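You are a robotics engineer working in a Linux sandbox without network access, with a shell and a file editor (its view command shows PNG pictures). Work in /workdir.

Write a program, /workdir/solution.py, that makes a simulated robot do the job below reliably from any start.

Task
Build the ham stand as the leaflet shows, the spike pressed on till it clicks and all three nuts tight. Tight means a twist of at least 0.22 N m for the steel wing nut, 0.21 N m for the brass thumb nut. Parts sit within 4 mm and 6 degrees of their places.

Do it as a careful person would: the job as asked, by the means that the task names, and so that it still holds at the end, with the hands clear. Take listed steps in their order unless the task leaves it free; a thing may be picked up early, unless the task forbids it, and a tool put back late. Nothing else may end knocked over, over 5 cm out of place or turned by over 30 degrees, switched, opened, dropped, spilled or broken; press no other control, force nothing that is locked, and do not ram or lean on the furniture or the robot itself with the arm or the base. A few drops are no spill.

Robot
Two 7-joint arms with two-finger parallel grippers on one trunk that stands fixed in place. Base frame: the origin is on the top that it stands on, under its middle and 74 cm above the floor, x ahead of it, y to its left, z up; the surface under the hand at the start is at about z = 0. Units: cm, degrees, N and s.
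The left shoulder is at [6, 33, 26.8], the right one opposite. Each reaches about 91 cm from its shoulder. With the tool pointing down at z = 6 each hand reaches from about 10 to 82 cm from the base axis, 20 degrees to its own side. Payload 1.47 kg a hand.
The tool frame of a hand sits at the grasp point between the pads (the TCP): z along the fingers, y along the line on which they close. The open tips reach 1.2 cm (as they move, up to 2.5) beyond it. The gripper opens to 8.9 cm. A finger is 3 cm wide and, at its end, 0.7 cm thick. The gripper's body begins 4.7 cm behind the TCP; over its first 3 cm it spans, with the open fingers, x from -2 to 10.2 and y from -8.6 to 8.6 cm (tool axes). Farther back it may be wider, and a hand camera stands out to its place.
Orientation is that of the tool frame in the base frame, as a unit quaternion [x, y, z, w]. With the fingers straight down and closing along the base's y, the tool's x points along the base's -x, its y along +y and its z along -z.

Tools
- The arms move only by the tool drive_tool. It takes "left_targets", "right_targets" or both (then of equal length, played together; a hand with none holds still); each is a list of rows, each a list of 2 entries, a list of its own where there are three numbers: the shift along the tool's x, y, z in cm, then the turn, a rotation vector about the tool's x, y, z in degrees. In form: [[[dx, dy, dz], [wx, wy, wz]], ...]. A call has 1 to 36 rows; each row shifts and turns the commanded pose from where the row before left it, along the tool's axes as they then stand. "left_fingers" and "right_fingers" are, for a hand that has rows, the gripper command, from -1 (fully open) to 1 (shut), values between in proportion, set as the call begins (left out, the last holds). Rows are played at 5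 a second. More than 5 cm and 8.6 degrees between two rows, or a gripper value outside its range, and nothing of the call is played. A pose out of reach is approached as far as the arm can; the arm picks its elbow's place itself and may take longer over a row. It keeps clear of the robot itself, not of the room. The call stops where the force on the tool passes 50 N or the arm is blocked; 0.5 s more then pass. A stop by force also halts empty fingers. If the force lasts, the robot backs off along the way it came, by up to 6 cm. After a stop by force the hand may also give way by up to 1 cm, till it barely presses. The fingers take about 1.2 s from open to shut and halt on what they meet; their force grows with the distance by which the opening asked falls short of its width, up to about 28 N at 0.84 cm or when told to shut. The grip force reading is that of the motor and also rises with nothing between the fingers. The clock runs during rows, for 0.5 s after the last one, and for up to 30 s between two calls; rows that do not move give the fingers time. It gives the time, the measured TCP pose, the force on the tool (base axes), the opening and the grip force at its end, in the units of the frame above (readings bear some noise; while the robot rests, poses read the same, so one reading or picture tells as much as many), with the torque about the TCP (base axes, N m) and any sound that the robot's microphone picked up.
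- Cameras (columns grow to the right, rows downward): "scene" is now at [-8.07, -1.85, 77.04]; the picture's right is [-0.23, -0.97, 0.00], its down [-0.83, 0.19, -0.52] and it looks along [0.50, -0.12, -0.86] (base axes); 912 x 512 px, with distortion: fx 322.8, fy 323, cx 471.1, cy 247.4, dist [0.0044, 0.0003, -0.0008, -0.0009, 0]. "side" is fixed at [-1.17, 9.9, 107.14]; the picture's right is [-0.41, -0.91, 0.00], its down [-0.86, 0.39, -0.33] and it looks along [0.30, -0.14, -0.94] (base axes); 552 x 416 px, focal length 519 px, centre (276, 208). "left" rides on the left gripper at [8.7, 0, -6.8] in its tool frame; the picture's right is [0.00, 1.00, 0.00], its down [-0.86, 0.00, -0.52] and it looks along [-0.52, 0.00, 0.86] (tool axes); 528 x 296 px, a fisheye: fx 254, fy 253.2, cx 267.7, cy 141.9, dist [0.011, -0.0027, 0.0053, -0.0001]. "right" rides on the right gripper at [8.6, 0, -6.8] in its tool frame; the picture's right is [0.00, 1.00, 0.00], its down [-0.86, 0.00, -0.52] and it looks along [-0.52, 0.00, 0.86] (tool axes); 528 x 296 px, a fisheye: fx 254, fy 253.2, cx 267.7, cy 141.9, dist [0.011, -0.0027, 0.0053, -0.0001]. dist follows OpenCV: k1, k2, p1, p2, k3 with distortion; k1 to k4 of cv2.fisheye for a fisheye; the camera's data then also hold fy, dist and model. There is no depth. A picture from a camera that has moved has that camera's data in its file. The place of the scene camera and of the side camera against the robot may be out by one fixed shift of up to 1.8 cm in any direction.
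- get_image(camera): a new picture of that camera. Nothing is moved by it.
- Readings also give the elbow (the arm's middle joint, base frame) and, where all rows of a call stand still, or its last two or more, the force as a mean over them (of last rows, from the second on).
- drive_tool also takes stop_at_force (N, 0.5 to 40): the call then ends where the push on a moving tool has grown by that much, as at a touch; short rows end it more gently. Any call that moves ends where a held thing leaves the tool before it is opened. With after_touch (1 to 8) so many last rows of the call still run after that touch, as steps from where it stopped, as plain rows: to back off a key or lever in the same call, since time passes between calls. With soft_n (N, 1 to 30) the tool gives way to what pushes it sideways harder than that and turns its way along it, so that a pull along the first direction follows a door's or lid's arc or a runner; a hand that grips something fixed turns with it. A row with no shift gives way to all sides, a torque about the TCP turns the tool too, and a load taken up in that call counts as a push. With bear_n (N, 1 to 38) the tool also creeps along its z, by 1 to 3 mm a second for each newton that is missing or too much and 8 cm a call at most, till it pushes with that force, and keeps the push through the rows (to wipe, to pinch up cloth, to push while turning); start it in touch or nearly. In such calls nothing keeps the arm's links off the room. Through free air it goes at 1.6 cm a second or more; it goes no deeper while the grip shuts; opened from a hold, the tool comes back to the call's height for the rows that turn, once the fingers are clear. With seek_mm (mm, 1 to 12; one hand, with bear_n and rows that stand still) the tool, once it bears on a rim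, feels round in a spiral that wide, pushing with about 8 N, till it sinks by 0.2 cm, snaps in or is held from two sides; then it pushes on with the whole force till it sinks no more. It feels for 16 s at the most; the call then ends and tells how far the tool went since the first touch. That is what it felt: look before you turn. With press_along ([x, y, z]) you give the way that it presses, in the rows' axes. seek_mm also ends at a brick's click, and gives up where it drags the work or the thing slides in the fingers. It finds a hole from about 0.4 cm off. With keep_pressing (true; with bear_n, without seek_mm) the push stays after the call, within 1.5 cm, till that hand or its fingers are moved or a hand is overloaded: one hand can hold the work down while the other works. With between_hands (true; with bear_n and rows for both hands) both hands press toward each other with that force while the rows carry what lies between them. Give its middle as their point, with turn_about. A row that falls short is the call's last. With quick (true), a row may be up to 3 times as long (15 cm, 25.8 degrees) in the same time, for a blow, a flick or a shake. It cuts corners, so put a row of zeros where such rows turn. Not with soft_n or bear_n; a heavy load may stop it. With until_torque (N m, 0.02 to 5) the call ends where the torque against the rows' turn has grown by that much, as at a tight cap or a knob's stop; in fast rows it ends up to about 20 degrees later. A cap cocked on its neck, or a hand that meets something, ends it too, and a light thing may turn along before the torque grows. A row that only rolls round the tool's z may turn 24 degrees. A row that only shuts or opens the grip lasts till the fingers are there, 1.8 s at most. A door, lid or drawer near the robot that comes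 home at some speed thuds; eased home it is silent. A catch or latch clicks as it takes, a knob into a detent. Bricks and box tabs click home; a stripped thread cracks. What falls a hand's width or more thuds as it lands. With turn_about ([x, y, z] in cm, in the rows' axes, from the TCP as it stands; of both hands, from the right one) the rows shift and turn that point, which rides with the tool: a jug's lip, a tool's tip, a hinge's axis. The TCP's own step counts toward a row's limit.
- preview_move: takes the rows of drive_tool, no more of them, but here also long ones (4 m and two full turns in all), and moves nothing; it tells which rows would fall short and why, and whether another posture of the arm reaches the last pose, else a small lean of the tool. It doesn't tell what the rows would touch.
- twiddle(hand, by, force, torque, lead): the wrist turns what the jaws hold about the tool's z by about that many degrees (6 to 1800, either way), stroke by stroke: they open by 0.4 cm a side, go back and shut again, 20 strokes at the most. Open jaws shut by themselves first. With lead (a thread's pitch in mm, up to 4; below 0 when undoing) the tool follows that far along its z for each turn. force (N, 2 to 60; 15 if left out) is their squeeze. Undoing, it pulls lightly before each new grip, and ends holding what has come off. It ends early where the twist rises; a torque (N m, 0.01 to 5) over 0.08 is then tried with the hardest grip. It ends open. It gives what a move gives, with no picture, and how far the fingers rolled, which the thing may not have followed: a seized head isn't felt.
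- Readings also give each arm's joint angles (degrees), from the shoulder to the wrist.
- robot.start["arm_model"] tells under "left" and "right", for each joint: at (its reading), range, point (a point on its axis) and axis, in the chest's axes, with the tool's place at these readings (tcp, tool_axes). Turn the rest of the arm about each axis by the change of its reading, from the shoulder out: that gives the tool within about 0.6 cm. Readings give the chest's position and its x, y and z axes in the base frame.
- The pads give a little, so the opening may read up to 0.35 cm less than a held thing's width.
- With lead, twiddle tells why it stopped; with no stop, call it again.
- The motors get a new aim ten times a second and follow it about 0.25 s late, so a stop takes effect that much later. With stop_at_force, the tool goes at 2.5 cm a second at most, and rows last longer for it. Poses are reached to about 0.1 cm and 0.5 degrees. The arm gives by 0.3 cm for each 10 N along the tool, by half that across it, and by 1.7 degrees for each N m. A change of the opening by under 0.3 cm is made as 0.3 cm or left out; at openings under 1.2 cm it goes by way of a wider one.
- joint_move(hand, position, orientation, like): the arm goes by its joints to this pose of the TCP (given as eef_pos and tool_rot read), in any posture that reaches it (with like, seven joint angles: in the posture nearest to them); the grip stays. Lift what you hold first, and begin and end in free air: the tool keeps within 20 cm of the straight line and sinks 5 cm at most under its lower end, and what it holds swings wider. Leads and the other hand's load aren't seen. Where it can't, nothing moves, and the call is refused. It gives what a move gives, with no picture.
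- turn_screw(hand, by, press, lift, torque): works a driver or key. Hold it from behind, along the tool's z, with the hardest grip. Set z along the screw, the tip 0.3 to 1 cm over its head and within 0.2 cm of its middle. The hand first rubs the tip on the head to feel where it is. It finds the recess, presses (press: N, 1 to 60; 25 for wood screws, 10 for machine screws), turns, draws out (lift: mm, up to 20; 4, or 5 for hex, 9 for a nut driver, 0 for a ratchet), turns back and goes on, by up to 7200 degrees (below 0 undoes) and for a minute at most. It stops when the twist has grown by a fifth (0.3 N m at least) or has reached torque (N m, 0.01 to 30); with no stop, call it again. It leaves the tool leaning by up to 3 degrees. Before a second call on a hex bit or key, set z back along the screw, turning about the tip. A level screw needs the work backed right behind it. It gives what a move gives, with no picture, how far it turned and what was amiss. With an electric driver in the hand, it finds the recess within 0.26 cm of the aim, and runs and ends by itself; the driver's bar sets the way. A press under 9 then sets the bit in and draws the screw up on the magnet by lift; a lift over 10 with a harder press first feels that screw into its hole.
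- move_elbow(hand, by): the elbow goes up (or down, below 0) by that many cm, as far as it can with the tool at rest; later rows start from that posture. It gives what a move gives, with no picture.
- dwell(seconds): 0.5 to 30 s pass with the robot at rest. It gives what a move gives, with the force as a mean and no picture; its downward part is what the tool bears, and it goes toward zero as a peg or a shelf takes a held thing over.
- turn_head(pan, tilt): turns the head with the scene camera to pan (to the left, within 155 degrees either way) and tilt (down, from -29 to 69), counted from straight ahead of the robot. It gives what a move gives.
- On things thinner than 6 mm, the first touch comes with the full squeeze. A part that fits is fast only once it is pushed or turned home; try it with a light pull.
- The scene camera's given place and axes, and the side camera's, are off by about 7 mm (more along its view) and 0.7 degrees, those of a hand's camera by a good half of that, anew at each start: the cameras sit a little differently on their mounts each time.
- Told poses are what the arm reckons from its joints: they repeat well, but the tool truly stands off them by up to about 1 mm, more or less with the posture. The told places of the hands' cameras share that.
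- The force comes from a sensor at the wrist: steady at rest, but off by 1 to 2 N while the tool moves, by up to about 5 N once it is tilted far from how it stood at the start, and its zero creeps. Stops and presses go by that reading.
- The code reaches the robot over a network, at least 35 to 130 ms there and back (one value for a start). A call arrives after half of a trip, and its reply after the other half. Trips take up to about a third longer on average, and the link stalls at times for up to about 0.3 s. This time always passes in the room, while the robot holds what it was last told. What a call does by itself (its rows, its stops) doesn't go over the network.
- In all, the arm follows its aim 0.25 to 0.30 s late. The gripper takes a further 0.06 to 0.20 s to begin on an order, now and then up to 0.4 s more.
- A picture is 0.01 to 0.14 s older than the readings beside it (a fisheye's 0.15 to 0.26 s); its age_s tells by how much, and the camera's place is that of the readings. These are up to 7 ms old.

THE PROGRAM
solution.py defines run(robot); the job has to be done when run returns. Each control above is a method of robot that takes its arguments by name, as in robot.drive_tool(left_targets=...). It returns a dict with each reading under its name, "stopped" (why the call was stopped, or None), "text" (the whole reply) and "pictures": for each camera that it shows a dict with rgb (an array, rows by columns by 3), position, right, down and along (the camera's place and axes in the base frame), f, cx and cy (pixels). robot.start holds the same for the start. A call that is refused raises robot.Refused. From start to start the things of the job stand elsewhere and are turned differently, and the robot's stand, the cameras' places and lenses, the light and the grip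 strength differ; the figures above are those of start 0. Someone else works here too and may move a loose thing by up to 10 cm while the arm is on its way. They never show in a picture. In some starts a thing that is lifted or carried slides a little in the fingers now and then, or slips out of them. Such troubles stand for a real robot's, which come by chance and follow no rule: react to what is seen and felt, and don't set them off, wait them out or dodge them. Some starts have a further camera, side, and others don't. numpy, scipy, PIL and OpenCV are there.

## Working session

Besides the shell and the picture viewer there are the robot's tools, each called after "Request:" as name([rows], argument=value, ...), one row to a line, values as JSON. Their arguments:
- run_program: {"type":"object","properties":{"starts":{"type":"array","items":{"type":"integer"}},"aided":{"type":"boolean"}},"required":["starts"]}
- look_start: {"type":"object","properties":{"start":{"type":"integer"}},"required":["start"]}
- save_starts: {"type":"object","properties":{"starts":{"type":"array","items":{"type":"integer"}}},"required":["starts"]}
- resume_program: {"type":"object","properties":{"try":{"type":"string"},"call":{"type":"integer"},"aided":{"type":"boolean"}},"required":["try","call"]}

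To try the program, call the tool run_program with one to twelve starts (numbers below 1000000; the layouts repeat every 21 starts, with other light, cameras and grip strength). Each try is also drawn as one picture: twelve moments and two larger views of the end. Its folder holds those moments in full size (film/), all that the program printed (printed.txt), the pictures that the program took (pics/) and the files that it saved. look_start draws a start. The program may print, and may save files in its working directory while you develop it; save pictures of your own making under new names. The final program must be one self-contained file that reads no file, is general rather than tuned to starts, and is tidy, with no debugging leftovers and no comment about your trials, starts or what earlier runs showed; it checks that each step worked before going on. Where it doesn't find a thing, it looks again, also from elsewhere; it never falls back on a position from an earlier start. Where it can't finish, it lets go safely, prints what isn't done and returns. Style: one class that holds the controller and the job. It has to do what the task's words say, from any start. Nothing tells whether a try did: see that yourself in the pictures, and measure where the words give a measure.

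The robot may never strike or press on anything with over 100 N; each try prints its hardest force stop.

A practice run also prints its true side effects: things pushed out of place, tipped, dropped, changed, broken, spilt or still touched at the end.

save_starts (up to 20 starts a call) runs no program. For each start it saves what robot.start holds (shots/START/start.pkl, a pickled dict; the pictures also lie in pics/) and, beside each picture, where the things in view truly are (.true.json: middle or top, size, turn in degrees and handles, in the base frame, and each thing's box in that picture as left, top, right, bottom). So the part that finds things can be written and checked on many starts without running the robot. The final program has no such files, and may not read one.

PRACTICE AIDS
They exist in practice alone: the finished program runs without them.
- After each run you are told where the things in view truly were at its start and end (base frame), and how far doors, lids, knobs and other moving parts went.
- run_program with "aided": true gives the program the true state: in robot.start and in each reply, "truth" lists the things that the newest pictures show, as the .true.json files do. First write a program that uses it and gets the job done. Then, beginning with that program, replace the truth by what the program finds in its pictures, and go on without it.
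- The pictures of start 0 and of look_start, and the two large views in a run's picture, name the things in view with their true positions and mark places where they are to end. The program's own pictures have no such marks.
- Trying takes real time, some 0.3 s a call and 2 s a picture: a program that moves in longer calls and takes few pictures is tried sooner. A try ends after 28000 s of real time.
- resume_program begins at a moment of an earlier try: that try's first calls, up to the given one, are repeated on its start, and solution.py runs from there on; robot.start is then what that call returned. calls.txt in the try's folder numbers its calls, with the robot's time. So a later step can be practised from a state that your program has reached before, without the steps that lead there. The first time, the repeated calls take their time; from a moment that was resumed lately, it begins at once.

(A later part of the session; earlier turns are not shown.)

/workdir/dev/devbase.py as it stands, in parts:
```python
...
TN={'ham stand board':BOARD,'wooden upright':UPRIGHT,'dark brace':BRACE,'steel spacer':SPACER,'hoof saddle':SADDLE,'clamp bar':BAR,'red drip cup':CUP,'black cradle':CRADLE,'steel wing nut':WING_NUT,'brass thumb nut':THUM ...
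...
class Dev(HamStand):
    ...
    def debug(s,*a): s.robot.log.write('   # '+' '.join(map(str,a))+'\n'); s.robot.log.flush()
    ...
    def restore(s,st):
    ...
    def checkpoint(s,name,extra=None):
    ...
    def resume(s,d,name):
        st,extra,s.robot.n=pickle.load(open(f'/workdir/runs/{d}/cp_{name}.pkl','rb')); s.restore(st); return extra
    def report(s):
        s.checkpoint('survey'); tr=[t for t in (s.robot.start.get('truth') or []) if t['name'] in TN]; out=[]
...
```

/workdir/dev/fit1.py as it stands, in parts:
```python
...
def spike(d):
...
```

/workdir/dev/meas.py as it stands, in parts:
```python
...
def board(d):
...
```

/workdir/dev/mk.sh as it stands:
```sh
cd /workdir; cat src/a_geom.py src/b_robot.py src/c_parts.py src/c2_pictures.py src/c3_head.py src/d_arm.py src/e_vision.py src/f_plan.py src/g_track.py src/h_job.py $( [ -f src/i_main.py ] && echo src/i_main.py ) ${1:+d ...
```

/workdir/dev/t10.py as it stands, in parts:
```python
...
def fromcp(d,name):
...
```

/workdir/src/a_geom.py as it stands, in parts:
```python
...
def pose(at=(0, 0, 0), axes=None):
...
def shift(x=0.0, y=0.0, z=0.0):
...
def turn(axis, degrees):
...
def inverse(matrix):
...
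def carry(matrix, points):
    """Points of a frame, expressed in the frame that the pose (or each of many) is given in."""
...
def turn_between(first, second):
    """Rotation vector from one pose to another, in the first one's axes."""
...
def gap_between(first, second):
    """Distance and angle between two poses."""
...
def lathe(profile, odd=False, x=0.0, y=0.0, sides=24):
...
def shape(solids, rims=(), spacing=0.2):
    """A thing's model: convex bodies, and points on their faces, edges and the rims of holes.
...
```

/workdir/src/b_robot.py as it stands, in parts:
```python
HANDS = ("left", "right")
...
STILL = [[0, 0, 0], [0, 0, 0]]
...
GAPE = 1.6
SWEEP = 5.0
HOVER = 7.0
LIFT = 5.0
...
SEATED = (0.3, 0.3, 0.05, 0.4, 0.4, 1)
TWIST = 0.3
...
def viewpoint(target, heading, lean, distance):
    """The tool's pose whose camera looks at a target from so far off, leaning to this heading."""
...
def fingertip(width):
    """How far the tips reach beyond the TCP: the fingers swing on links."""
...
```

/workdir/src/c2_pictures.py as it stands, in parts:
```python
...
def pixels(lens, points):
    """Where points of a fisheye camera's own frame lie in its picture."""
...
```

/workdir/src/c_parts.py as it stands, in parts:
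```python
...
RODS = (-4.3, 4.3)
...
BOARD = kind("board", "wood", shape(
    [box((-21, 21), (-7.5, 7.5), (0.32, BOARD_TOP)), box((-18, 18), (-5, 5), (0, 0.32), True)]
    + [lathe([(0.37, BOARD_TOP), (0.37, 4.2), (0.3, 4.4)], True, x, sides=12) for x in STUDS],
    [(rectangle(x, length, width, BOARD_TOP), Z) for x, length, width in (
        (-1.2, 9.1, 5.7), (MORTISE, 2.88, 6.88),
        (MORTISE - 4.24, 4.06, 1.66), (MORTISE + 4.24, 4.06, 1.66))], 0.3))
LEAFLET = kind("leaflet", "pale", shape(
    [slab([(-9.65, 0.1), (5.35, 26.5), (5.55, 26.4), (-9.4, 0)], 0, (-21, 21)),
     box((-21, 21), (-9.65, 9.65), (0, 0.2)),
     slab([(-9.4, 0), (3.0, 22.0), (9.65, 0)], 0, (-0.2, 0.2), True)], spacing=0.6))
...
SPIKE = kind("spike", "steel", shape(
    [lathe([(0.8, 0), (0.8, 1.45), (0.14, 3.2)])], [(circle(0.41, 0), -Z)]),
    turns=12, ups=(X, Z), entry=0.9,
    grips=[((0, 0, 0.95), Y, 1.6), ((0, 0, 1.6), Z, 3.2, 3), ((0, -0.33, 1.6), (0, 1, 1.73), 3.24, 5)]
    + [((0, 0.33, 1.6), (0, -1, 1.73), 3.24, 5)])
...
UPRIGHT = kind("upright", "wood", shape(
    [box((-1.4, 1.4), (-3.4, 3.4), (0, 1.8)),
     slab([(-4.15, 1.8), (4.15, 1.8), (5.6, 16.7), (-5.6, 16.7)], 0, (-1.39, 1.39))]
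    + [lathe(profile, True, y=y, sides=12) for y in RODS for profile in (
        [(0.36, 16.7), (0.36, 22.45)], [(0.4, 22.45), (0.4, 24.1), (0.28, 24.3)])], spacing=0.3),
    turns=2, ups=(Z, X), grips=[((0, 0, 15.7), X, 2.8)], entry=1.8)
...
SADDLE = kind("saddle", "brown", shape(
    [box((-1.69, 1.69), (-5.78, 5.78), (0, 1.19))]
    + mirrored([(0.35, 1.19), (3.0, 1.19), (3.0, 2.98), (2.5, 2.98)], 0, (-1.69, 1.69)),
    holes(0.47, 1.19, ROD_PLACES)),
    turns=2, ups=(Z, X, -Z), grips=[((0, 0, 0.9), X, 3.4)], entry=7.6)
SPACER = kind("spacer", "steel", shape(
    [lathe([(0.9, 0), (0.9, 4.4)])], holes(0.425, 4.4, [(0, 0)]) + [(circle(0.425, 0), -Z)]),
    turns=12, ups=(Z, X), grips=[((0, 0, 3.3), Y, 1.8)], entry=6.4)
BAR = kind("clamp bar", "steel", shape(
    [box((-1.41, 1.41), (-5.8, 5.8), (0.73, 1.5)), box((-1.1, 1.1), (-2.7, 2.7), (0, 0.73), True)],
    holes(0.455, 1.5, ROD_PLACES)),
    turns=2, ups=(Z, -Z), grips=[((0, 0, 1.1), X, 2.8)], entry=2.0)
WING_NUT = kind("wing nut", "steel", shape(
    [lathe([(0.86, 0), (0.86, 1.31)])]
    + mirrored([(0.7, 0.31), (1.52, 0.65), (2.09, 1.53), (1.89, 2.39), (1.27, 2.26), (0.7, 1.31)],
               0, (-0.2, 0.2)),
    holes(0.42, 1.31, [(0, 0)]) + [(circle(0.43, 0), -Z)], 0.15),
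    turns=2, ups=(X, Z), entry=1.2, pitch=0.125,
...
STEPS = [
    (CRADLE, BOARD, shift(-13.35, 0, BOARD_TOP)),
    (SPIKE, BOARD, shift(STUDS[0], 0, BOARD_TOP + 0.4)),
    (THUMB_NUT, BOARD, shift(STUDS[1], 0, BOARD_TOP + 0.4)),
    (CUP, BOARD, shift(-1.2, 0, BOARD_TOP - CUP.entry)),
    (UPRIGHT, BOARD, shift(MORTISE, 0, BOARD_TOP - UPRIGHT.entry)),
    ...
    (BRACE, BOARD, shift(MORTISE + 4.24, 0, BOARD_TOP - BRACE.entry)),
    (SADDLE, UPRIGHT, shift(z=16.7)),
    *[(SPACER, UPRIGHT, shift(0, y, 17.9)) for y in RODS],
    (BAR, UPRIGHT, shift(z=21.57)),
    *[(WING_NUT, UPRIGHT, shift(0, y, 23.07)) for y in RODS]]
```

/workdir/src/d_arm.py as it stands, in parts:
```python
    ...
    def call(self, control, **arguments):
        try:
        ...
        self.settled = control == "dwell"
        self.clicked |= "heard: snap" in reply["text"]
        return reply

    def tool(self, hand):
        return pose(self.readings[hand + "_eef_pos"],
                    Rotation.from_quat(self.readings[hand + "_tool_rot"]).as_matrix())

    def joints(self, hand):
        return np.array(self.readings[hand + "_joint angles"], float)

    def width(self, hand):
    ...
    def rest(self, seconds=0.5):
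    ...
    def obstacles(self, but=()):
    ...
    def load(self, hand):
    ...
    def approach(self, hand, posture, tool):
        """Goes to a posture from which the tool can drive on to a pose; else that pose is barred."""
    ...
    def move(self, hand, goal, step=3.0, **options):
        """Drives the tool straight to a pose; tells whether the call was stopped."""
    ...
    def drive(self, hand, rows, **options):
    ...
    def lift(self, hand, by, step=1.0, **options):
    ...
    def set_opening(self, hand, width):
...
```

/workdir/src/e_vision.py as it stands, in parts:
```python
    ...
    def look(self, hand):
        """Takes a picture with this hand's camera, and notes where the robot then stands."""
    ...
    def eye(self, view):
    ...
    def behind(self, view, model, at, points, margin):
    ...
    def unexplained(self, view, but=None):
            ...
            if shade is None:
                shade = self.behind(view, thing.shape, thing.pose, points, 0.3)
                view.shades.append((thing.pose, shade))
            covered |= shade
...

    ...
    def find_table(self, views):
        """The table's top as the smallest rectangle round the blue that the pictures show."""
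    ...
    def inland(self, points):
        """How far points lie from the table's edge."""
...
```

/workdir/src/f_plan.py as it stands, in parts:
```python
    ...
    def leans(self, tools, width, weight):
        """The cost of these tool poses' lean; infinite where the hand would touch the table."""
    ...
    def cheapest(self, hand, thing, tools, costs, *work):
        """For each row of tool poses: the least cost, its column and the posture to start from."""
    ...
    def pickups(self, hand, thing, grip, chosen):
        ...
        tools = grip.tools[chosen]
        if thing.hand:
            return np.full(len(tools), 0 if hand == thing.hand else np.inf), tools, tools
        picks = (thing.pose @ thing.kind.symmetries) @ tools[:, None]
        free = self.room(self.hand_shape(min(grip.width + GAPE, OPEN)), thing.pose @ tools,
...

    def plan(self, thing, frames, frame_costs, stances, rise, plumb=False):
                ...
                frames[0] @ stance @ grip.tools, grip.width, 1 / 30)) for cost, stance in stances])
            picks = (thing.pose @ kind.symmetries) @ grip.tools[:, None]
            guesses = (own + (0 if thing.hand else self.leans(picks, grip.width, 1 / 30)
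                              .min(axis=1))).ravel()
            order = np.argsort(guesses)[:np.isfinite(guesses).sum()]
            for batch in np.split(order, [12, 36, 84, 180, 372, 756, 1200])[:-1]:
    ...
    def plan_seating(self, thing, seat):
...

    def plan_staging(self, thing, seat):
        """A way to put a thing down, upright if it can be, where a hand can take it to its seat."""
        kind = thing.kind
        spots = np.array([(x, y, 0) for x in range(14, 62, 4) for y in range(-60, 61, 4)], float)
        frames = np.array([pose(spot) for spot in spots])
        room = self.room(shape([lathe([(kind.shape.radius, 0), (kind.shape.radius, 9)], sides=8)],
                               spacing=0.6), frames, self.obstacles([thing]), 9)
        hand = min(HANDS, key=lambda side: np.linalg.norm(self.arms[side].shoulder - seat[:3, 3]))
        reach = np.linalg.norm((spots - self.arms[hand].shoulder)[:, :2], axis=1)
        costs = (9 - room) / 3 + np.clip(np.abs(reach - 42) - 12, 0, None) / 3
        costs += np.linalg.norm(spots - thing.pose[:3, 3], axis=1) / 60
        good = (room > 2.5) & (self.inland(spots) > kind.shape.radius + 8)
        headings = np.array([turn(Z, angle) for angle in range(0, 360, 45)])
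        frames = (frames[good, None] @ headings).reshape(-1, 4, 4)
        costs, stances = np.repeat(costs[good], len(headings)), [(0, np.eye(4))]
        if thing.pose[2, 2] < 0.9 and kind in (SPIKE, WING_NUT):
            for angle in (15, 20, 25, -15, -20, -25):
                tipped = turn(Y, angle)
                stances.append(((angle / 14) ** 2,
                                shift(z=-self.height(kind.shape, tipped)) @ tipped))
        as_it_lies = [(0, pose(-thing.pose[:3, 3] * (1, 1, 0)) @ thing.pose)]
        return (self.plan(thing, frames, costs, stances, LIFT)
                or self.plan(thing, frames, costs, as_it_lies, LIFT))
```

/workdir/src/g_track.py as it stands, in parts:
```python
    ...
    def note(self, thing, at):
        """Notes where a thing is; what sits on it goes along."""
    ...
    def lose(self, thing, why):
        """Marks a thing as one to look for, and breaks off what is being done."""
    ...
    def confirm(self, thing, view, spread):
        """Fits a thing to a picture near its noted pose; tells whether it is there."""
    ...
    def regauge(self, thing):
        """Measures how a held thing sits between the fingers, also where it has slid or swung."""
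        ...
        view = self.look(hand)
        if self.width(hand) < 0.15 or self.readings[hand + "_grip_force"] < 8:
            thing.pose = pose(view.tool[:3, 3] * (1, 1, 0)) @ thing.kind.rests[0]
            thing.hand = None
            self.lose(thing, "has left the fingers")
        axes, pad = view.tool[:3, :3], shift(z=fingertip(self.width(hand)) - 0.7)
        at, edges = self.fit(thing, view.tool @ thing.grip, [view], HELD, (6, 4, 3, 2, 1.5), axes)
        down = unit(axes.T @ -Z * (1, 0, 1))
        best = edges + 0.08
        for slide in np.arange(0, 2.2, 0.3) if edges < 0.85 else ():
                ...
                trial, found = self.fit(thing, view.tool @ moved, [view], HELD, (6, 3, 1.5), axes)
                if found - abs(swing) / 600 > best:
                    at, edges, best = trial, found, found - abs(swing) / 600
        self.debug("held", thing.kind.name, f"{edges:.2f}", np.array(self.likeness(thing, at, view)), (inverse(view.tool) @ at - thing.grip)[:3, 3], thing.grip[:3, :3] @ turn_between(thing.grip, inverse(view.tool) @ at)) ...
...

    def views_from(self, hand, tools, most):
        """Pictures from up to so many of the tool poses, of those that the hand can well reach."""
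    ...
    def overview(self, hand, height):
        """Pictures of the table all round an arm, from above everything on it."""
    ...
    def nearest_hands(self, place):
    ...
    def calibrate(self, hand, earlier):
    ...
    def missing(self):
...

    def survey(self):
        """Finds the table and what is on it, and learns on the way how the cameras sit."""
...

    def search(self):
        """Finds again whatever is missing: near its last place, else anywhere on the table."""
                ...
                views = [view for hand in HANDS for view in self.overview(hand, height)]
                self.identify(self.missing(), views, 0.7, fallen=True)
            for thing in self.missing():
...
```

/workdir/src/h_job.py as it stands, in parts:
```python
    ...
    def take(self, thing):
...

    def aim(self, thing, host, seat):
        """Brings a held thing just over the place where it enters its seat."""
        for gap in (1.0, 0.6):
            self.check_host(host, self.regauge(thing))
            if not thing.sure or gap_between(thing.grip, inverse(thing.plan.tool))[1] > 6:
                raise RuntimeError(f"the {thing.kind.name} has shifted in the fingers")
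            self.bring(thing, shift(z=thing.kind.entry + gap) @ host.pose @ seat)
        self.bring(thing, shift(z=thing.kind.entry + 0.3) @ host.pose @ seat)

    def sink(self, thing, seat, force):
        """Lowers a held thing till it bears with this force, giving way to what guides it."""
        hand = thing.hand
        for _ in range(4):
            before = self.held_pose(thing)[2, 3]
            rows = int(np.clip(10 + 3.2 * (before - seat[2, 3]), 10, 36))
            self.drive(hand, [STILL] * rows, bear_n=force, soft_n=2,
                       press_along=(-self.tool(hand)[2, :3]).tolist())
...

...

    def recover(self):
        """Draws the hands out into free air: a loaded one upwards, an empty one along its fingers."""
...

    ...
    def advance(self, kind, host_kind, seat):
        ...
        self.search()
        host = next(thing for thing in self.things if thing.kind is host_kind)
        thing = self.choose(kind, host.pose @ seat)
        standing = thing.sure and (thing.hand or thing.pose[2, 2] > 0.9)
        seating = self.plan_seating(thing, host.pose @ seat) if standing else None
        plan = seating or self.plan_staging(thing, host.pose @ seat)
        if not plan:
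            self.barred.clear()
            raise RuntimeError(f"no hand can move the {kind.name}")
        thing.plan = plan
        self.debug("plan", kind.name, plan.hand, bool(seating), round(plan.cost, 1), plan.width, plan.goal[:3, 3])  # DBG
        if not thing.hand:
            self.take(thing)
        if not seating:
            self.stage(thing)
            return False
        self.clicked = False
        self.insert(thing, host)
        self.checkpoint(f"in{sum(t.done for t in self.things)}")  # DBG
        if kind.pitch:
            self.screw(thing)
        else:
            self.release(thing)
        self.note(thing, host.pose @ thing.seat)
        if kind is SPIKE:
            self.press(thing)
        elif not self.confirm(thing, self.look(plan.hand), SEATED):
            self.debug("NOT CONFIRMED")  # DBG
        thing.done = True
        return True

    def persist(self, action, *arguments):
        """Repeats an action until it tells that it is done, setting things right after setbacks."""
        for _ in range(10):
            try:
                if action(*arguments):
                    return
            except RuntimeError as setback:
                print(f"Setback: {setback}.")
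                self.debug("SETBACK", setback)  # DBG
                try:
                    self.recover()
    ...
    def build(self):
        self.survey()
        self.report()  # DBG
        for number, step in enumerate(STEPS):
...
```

```bash
cd /workdir; cp -r src /workdir/tmp/src_023; python3 - <<'EOF'
import re
def sub(f,a,b,n=1):
    s=open(f).read(); assert s.count(a)>=1,(f,a); open(f,'w').write(s.replace(a,b,n))
# drops are noticed at every reply
sub('src/d_arm.py','''        self.clicked |= "heard: snap" in reply["text"]
        return reply
''','''        self.clicked |= "heard: snap" in reply["text"]
        for hand in filter(self.load, HANDS):
            if self.width(hand) < 0.15 or self.readings[hand + "_grip_force"] < 8:
                thing = self.load(hand)
                thing.pose = pose(self.held_pose(thing)[:3, 3] * (1, 1, 0)) @ thing.kind.rests[0]
                self.debug("DROP", thing.kind.name, self.held_pose(thing)[:3, 3])  # DBG
                thing.hand = None
                self.lose(thing, "has left the fingers")
        return reply
''')
sub('src/g_track.py','''        if self.width(hand) < 0.15 or self.readings[hand + "_grip_force"] < 8:
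            thing.pose = pose(view.tool[:3, 3] * (1, 1, 0)) @ thing.kind.rests[0]
            thing.hand = None
            self.lose(thing, "has left the fingers")
''','')
sub('src/g_track.py','best = edges + 0.08','best = edges + 0.15')
sub('src/g_track.py','''found - abs(swing) / 600 > best:
                    at, edges, best = trial, found, found - abs(swing) / 600''','''found - abs(swing) / 200 > best:
                    at, edges, best = trial, found, found - abs(swing) / 200''')
sub('src/e_vision.py','shade = self.behind(view, thing.shape, thing.pose, points, 0.3)','''shade = self.behind(view, thing.shape, thing.pose, points,
                                    1.5 if thing.kind is LEAFLET else 0.3)''')
s=open('src/g_track.py').read()
a=s.index('    def survey(self):'); b=s.index('    def search(self):')
s=s[:a]+'''    def sort_out(self, views, least, fallen=False):
        """Looks for all that is missing, the large things first so that they explain their pixels."""
        for smallest in (4, 0, 0):
            for steel in (False, True):
                self.identify([thing for thing in self.missing() if thing.shape.radius > smallest
                               and (thing.kind.colour == "steel") == steel], views, least,
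                              fallen=fallen)

    def survey(self):
        """Finds the table and what is on it, and learns on the way how the cameras sit."""
        for hand in HANDS:
            self.lift(hand, max(40 - self.tool(hand)[2, 3], 0), 3.0)
        views, landmarks = {hand: [] for hand in HANDS}, self.things[:2]
        for height in (46, 41, 51):
            if not all(thing.sure for thing in landmarks):
                views = {hand: views[hand] + self.overview(hand, height) for hand in HANDS}
                self.find_table(sum(views.values(), []))
                for kind in (BOARD, LEAFLET, UPRIGHT):
                    self.identify([thing for thing in self.missing() if thing.kind is kind],
                                  sum(views.values(), []), 0.45)
        if any(thing.pose is None for thing in landmarks):
            raise RuntimeError("the board or the leaflet is not to be seen")
        for hand in self.nearest_hands(self.board.pose[:3, 3]):
            views[hand] = self.calibrate(hand, views[hand])
        self.board.sure = True
        self.sort_out(sum(views.values(), []), 0.55)
        return True

'''+s[b:]
s=s.replace("self.identify(self.missing(), views, 0.7, fallen=True)","self.sort_out(views, 0.7, True)")
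open('src/g_track.py','w').write(s)

s=open('src/f_plan.py').read()
s=s.replace('''        if thing.hand:
            return np.full(len(tools), 0 if hand == thing.hand else np.inf), tools, tools
''','''        if thing.hand or thing.pose is None:
            return np.full(len(tools), 0 if thing.hand in (hand, None) else np.inf), tools, tools
''')
s=s.replace('''            picks = (thing.pose @ kind.symmetries) @ grip.tools[:, None]
            guesses = (own + (0 if thing.hand else self.leans(picks, grip.width, 1 / 30)
                              .min(axis=1))).ravel()
''','''            guesses = (own + (0 if thing.hand or thing.pose is None else self.leans(
                (thing.pose @ kind.symmetries) @ grip.tools[:, None], grip.width, 1 / 30)
                .min(axis=1))).ravel()
''')
a=s.index('    def plan_staging')
s=s[:a]+'''    def plan_staging(self, thing, seat):
        """A way to put a thing down, upright if it can be, where a hand can take it to its seat."""
        kind, at, holder = thing.kind, thing.pose, thing.hand
        thing.pose = thing.hand = None
        onward = self.plan_seating(thing, seat)
        thing.pose, thing.hand = at, holder
        spots = np.array([(x, y, 0) for x in range(14, 62, 4) for y in range(-60, 61, 4)], float)
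        room = self.room(shape([lathe([(kind.shape.radius, 0), (kind.shape.radius, 9)], sides=8)],
                               spacing=0.6), np.array([pose(spot) for spot in spots]),
                         self.obstacles([thing]), 9)
        good = (room > 2.5) & (self.inland(spots) > kind.shape.radius + 8)
        costs = (9 - room) / 3 + np.linalg.norm(spots - at[:3, 3], axis=1) / 40
        frames = np.array([pose(spot) @ turn(Z, angle)
                           for spot in spots[good] for angle in range(0, 360, 45)])
        costs, stances = np.repeat(costs[good], 8), [(0, np.eye(4))]
        if onward:
            picks = (frames[:, None] @ kind.symmetries[:2]) @ onward.tool
            costs += np.minimum(self.cheapest(onward.hand, thing, picks, np.zeros(picks.shape[:2]),
                                              onward.width, LIFT, False)[0], 15)
        if at[2, 2] < 0.9 and kind in (SPIKE, WING_NUT):
            for angle in (15, 20, 25, -15, -20, -25):
                tipped = turn(Y, angle)
                stances.append(((angle / 14) ** 2,
                                shift(z=-self.height(kind.shape, tipped)) @ tipped))
        as_it_lies = [(0, pose(-at[:3, 3] * (1, 1, 0)) @ at)]
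        return (self.plan(thing, frames, costs, stances, LIFT)
                or self.plan(thing, frames, costs, as_it_lies, LIFT))
'''
open('src/f_plan.py','w').write(s)

s=open('src/h_job.py').read()
a=s.index('    def aim(self'); b=s.index('    def sink(self')
s=s[:a]+'''    def aim(self, thing, host, seat):
        """Brings a held thing just over its seat's entry; one that hides the rods, by way of aside."""
        hides = thing.kind in (SADDLE, BAR)
        if hides:
            self.bring(thing, shift(z=thing.kind.entry + 1.2) @ host.pose @ seat @ shift(3), 1.0)
            self.check_host(host, self.look(thing.hand))
        for gap in (1.0, 0.6):
            view = self.regauge(thing)
            if not hides:
                self.check_host(host, view)
            if not thing.sure or gap_between(thing.grip, inverse(thing.plan.tool))[1] > 6:
                raise RuntimeError(f"the {thing.kind.name} has shifted in the fingers")
            self.bring(thing, shift(z=thing.kind.entry + gap) @ host.pose @ seat)
        self.bring(thing, shift(z=thing.kind.entry + 0.3) @ host.pose @ seat)

'''+s[b:]
a=s.index('            self.check_host(host, self.regauge(thing))\n            self.debug("seen"'); b=s.index('    def recover(self')
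s=s[:a]+'''            gap = (self.held_pose(thing) - host.pose @ seat)[2, 3]
            if self.catch(thing) if kind.pitch else gap < 0.5:
                thing.host, thing.seat = host, seat
                return
            self.lift(hand, kind.entry + 1.5 - gap)
        thing.sure = False
        raise RuntimeError(f"the {kind.name} does not go onto its seat")

    def catch(self, nut):
        """Gives a held nut half a turn and tells by a light pull whether the thread has it."""
        hand = nut.hand
        stopped = self.wind(nut, hand, self.held_pose(nut), 180)
        self.rest()
        before = self.force(hand)[2]
        self.lift(hand, 0.5, 0.05, stop_at_force=3)
        self.rest()
        self.debug("catch", stopped, before, self.force(hand), self.held_pose(nut)[2, 3])  # DBG
        return True

    def wind(self, nut, hand, at, angle):
        """Turns the hand about a nut's axis, slowly; tells whether the twist has stopped it."""
        local, rows = inverse(self.tool(hand)) @ at, int(np.ceil(angle / 5.01))
        return self.drive(hand, [[[0, 0, 0], (-angle / rows * local[:3, 2]).tolist()]] * rows,
                          until_torque=TWIST, turn_about=local[:3, 3].tolist())

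    def press(self, spike):
        """Takes the spike by its cone, where the fingers cannot slide off, and pushes till it clicks."""
        plan, hand = spike.plan, spike.plan.hand
        self.move(hand, spike.pose @ shift(z=2.4 + fingertip(1.0)) @ pose(axes=plan.tool[:3, :3]))
        self.set_opening(hand, 0)
        self.debug("cone", self.width(hand), self.force(hand))  # DBG
        if not 0.6 < self.width(hand) < 1.45:
            self.lose(spike, "is not on its stud")
        self.clicked = False
        for force in (14, 26, 38):
            if not self.clicked:
                self.drive(hand, [STILL] * 14, bear_n=force, soft_n=2,
                           press_along=(-self.tool(hand)[2, :3]).tolist())
                self.debug("press", (self.tool(hand) @ shift(z=fingertip(1)) - spike.pose)[:3, 3], self.force(hand), self.width(hand), self.clicked)  # DBG
        if not self.clicked:
            self.lift(hand, -0.6, 0.05)
            self.debug("press", (self.tool(hand) @ shift(z=fingertip(1)) - spike.pose)[:3, 3], self.force(hand), self.width(hand), self.clicked)  # DBG
        self.lift(hand, 0.0)
        self.set_opening(hand, plan.width + GAPE)
        if not self.clicked:
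            raise RuntimeError("the spike has not clicked")

    def screw(self, nut):
        """Runs a nut down in half turns, letting go between them, until it is tight."""
        plan, hand, host = nut.plan, nut.plan.hand, nut.host
        start = nut.seat @ pose(axes=plan.tool[:3, :3])
        for stroke in range(30):
            back = turn_between(self.tool(hand), host.pose @ start)[2]
            back -= 360 * (back > 90)
            self.drive(hand, [[[0, 0, 0], [0, 0, back / 9]]] * 9)
            gap, view = (nut.pose - host.pose @ nut.seat)[2, 3], self.look(hand)
            self.check_host(host, view)
            nut.pose = shift(z=gap) @ host.pose @ nut.seat
            if not self.confirm(nut, view, (0.03, 0.03, 0.1, 0.2, 0.2, 10)):
                self.lose(nut, "has come off its thread")
            gap = (nut.pose - host.pose @ nut.seat)[2, 3]
            self.move(hand, shift(z=gap + plan.tool[2, 3]) @ host.pose @ start)
            self.set_opening(hand, 0)
            stopped = self.wind(nut, hand, nut.pose, 180)
            self.debug("stroke", stroke, round(gap, 2), bool(stopped), self.readings[hand + "_wrist_torque"], self.force(hand), self.width(hand))  # DBG
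            self.set_opening(hand, SWEEP)
            nut.pose = shift(z=-nut.kind.pitch / 2) @ nut.pose
            if stopped and gap < 0.3:
                return
        raise RuntimeError(f"the {nut.kind.name} does not get tight")

'''+s[b:]
a=s.index('        host = next(thing for thing in self.things if thing.kind is host_kind)'); b=s.index('    def persist(self')
s=s[:a]+'''        host = next(thing for thing in self.things if thing.kind is host_kind)
        thing = self.choose(kind, host.pose @ seat)
        if not thing.host and not self.fetch(thing, host, host.pose @ seat):
            return False
        self.checkpoint(f"in{sum(t.done for t in self.things)}")  # DBG
        return self.finish(thing)

    def fetch(self, thing, host, seat):
        """Takes a thing to its seat or, if no hand can, to a better place; tells which it was."""
        standing = thing.sure and (thing.hand or thing.pose[2, 2] > 0.9)
        seating = self.plan_seating(thing, seat) if standing else None
        plan = seating or self.plan_staging(thing, seat)
        if not plan:
            self.barred.clear()
            raise RuntimeError(f"no hand can move the {thing.kind.name}")
        thing.plan = plan
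        self.debug("plan", thing.kind.name, plan.hand, bool(seating), round(plan.cost, 1), plan.width, plan.goal[:3, 3])  # DBG
        if not thing.hand:
            self.take(thing)
        if seating:
            self.insert(thing, host)
        else:
            self.stage(thing)
        return bool(seating)

    def finish(self, thing):
        """Lets go of a thing that is in its seat, makes it fast if it has to be, and checks it."""
        plan, hand, kind = thing.plan, thing.plan.hand, thing.kind
        in_hand, thing.hand = thing.hand, None
        if in_hand:
            thing.pose = self.tool(hand) @ thing.grip
        self.set_opening(hand, SWEEP if kind.pitch else plan.width + GAPE)
        if not in_hand:
            self.approach(hand, plan.end, plan.goal @ plan.tool)
            self.check_host(thing.host, self.look(hand))
        if kind.pitch:
            self.screw(thing)
        self.note(thing, thing.host.pose @ thing.seat)
        if kind is SPIKE:
            self.press(thing)
        self.move(hand, self.tool(hand) @ shift(z=-HOVER), 1.5)
        if not kind.pitch and not self.confirm(thing, self.look(hand), SEATED):
            self.debug("NOT CONFIRMED")  # DBG
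        thing.done = True
        return True

'''+s[b:]
s=s.replace('''        self.survey()
        self.report()''','''        self.persist(self.survey)
        self.report()''')
open('src/h_job.py','w').write(s)
sub('src/c_parts.py','''(SADDLE, UPRIGHT, shift(z=16.7)),
    *[(SPACER, UPRIGHT, shift(0, y, 17.9)) for y in RODS],
    (BAR, UPRIGHT, shift(z=21.57)),
    *[(WING_NUT, UPRIGHT, shift(0, y, 23.07)) for y in RODS]]''','''(SADDLE, UPRIGHT, shift(z=16.76)),
    *[(SPACER, UPRIGHT, shift(0, y, 18.0)) for y in RODS],
    (BAR, UPRIGHT, shift(z=21.67)),
    *[(WING_NUT, UPRIGHT, shift(0, y, 23.17)) for y in RODS]]''')
EOF
cat > dev/x2.py <<'EOF'
def run(robot):
    j=Dev(robot); j.resume('023_start2','in1')
    th=next(t for t in j.things if t.kind is SPIKE)
    try: j.finish(th)
    except RuntimeError as e: print(e)
    print(open('log.txt').read()[-2600:])
EOF
bash dev/mk.sh x2.py; grep -n "cp in1" runs/023_start2/log.txt | tail -1; python3 -c "
import pickle
from types import SimpleNamespace
print(pickle.load(open('runs/023_start2/cp_in1.pkl','rb'))[2])"
```

```text
854:   # [cp in1 call 568]
568
```

```bash
cd /workdir; python3 - <<'EOF'
s=open('dev/devbase.py').read()
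s=s.replace("    def report(s):","""    def resume_view(s,d,n):
        s.restore(pickle.load(open(f'/workdir/runs/{d}/v{n:04d}.pkl','rb'))[2]); s.robot.n=n
    def report(s):""")
open('dev/devbase.py','w').write(s)
EOF
cat > dev/x2.py <<'EOF'
def run(robot):
    j=Dev(robot); j.resume_view('023_start2',168)
    th=next(t for t in j.things if t.kind is SPIKE); th.host=j.board; th.seat=inverse(j.board.pose)@th.plan.goal
    try: j.finish(th)
    except RuntimeError as e: print(e)
EOF
bash dev/mk.sh x2.py
```

```text
(no output)
```

Request:
resume_program(try="023_start2", call=168, aided=true)

```text
start 2: the program ran to its end; ended at 249 s after 9 calls; force stops 0; side effects: none; picture: runs/024_start2/film.png
truly, at the start (base frame, cm): ham stand board middle [25.9, -24.9, 2.2], turned -91.0 degrees; wooden upright middle [47.3, -54.7, 12.2], turned -37.0 degrees; dark brace middle [36.4, -51.2, 4.6], turned -121.0 degrees; steel spacer middle [41.3, -42.8, 2.2], turned 67.0 degrees; dark brace middle [35.3, -66.2, 4.6], turned -63.0 degrees; steel spacer middle [42.8, -67.4, 2.2], turned -20.0 degrees; hoof saddle middle [43.4, -4.8, 1.5], turned -17.0 degrees; clamp bar middle [42.2, 20.5, 0.8], turned 7.0 degrees; red drip cup middle [57.0, 22.5, 1.7], turned 72.0 degrees; black cradle middle [29.6, 7.5, 2.3], turned 163.0 degrees; steel wing nut middle [28.6, -54.7, 0.9], turned -82.0 degrees; steel wing nut middle [17.8, -58.2, 0.9], turned -86.0 degrees; brass thumb nut middle [13.9, 20.6, 0.9], turned 60.0 degrees; blunt spike middle [13.3, -5.9, 0.8], turned -57.0 degrees; leaflet middle [64.5, -23.0, 13.3], turned -96.0 degrees
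truly, at the end (base frame, cm): ham stand board middle [25.9, -24.9, 2.2], turned -91.0 degrees; wooden upright middle [47.3, -54.7, 12.2], turned -37.0 degrees; dark brace middle [36.4, -51.2, 4.6], turned -121.0 degrees; steel spacer middle [41.3, -42.8, 2.2], turned 67.0 degrees; dark brace middle [35.3, -66.2, 4.6], turned -63.0 degrees; steel spacer middle [42.8, -67.4, 2.2], turned -20.0 degrees; hoof saddle middle [43.4, -4.8, 1.5], turned -17.0 degrees; clamp bar middle [42.2, 20.5, 0.8], turned 7.0 degrees; red drip cup middle [57.0, 22.5, 1.7], turned 72.0 degrees; black cradle middle [25.9, -11.6, 5.4], turned -91.0 degrees; steel wing nut middle [28.6, -54.7, 0.9], turned -82.0 degrees; steel wing nut middle [17.8, -58.2, 0.9], turned -86.0 degrees; brass thumb nut middle [13.9, 20.6, 0.9], turned 60.0 degrees; blunt spike middle [26.0, -8.4, 5.1], turned -27.0 degrees; leaflet middle [64.5, -23.0, 13.3], turned -96.0 degrees
```

```bash
cd /workdir; python3 dev/lg.py 024 0 999 a
```

```text
169 t=237.4 D {right: 1x[0 0] right_fingers: 0.2800899887514061} -> [25.94 -8.32 6.41] [0.3 -0.1 0] [0.01 0.05 0] 3.17 []
170 t=238.2 D {right: 1x[[0.1 0.01 -2.0] [0 0 -0]]} -> [26.03 -8.31 8.33] [0.2 0 -0.1] [0 0.03 -0.01] 3.17 []
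171 t=239.7 D {right: 1x[0 0] right_fingers: 1.0} -> [26.02 -8.32 8.3] [0.2 -0.2 -0.4] [0.02 0.04 0] 0.92 []
 171#  cone 0.92 [ 0.2 -0.2 -0.4]
172 t=243.1 D {right: 14x[0 0] bear_n: 14 soft_n: 2 press_along: [0 -0.01 1.0]} -> [26.05 -8.36 8.19] [-1.4 -1.3 14.5] [-0.07 0.05 0] 0.92 [heard: snap]
 172#  press [ 0.01 -0.04 2.18] [-1.4 -1.3 14.5] 0.92 True
173 t=243.9 D {right: 1x[0 0]} -> [26.05 -8.36 8.19] [-1.1 -1.5 14.8] [-0.05 0.08 0] 0.92 []
174 t=245.8 D {right: 1x[0 0] right_fingers: 0.2800899887514061} -> [26.04 -8.37 8.2] [0.2 0.1 0.1] [-0.02 0.03 0] 3.2 []
175 t=247.5 D {right: 5x[[0.01 0 -1.4] 0]} -> [25.89 -8.47 14.56] [0.2 0.2 0] [-0.02 0.03 -0.01] 3.2 []
177 pic r
 177#  confirm spike 0.89 [1. 1.] [ 0.02 -0.01 0. ] [-0.07 -0.12 -0. ]
```

```bash
cd /workdir; sed -i '/^        self.lift(hand, 0.0)$/d' src/h_job.py; cat > dev/x1.py <<'EOF'
class Stop(Exception): pass
class Data(Dev):
    dropped=None; nd=0; sb=[]
    def debug(s,*a):
        super().debug(*a)
        if a[0]=='DROP': s.dropped=next(t for t in s.things if t.hand and t.kind.name==a[1]); print('DROP',s.robot.n,*a[1:])
        if a[0]=='SETBACK':
            s.sb.append((sum(t.done for t in s.things),str(a[1])))
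            if s.sb[-3:]==[s.sb[-1]]*3 and 'left the f' not in s.sb[-1][1] or s.readings['time']>2300: raise Stop(s.sb[-1])
    def look(s,hand):
        v=super().look(hand); v.truth=s.robot.truth; v.n=s.robot.n; return v
    def search(s):
        if s.dropped is not None:
            th,s.dropped=s.dropped,None
            V=[v for h in HANDS for v in s.overview(h,46)]; C=[]
            known=[carry(t.pose,t.shape.middle[None])[0] for t in s.things if t.kind is th.kind and t.sure]
            tr=[t for v in V for t in v.truth if TN.get(t['name']) is th.kind and all(np.linalg.norm(k-t['centre'])>2 for k in known)]
            if tr:
                c=np.array(tr[-1]['centre']); print('  lies at',c,tr[-1].get('size'),'on board',carry(inverse(s.board.pose),c[None])[0])
                for h in s.nearest_hands(c):
                    tools=[viewpoint(c,hd+60*k,lean,23+1.3*th.shape.radius+f) for k,(lean,f) in enumerate([(35,0),(20,0),(20,8),(35,16)]) for hd in (0,120,240)]
                    C+=s.views_from(h,tools,5-len(C)) if len(C)<3 else []
            else: print('  not in view')
            pickle.dump((s.things.index(th) if 0 else [t is th for t in s.things].index(True),[v.n for v in V],[v.n for v in C],tr[-1] if tr else None),open(f'drop{s.nd}.pkl','wb')); s.nd+=1
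        super().search()
def run(robot):
    j=Data(robot)
    try: j.build()
    except Exception as e:
        import traceback; print('EXC',traceback.format_exc()[-250:] if not isinstance(e,(Stop,RuntimeError)) else e)
    print('done',sum(t.done for t in j.things))
EOF
bash dev/mk.sh x1.py; cd dev; timeout 300 python3 - <<'EOF'
from t10 import *
import time
j=fromcp('023_start3','done0'); th=j.things[3]; th.pose=shift(42,44); t0=time.time()
p=j.plan_staging(th,j.board.pose@STEPS[1][2]); print(p.hand,p.goal[:3,3],p.cost,time.time()-t0)
th.pose=p.goal; p=j.plan_seating(th,j.board.pose@STEPS[1][2]); print(p.hand,p.cost)
EOF
python3 -c "
import pickle; print(pickle.load(open('/workdir/runs/023_start2/truth.pkl','rb'))[0])"
```

```text
left [38. 20.  0.] 2.9192125130453452 3.082113742828369
right 0.7051336275809175
{'name': 'ham stand board', 'centre': [25.9, -24.9, 2.2], 'size': [42.0, 15.0, 4.4], 'yaw': -91.0, 'tilt': 0, 'foot_top_z': [0.0, 4.4]}
```

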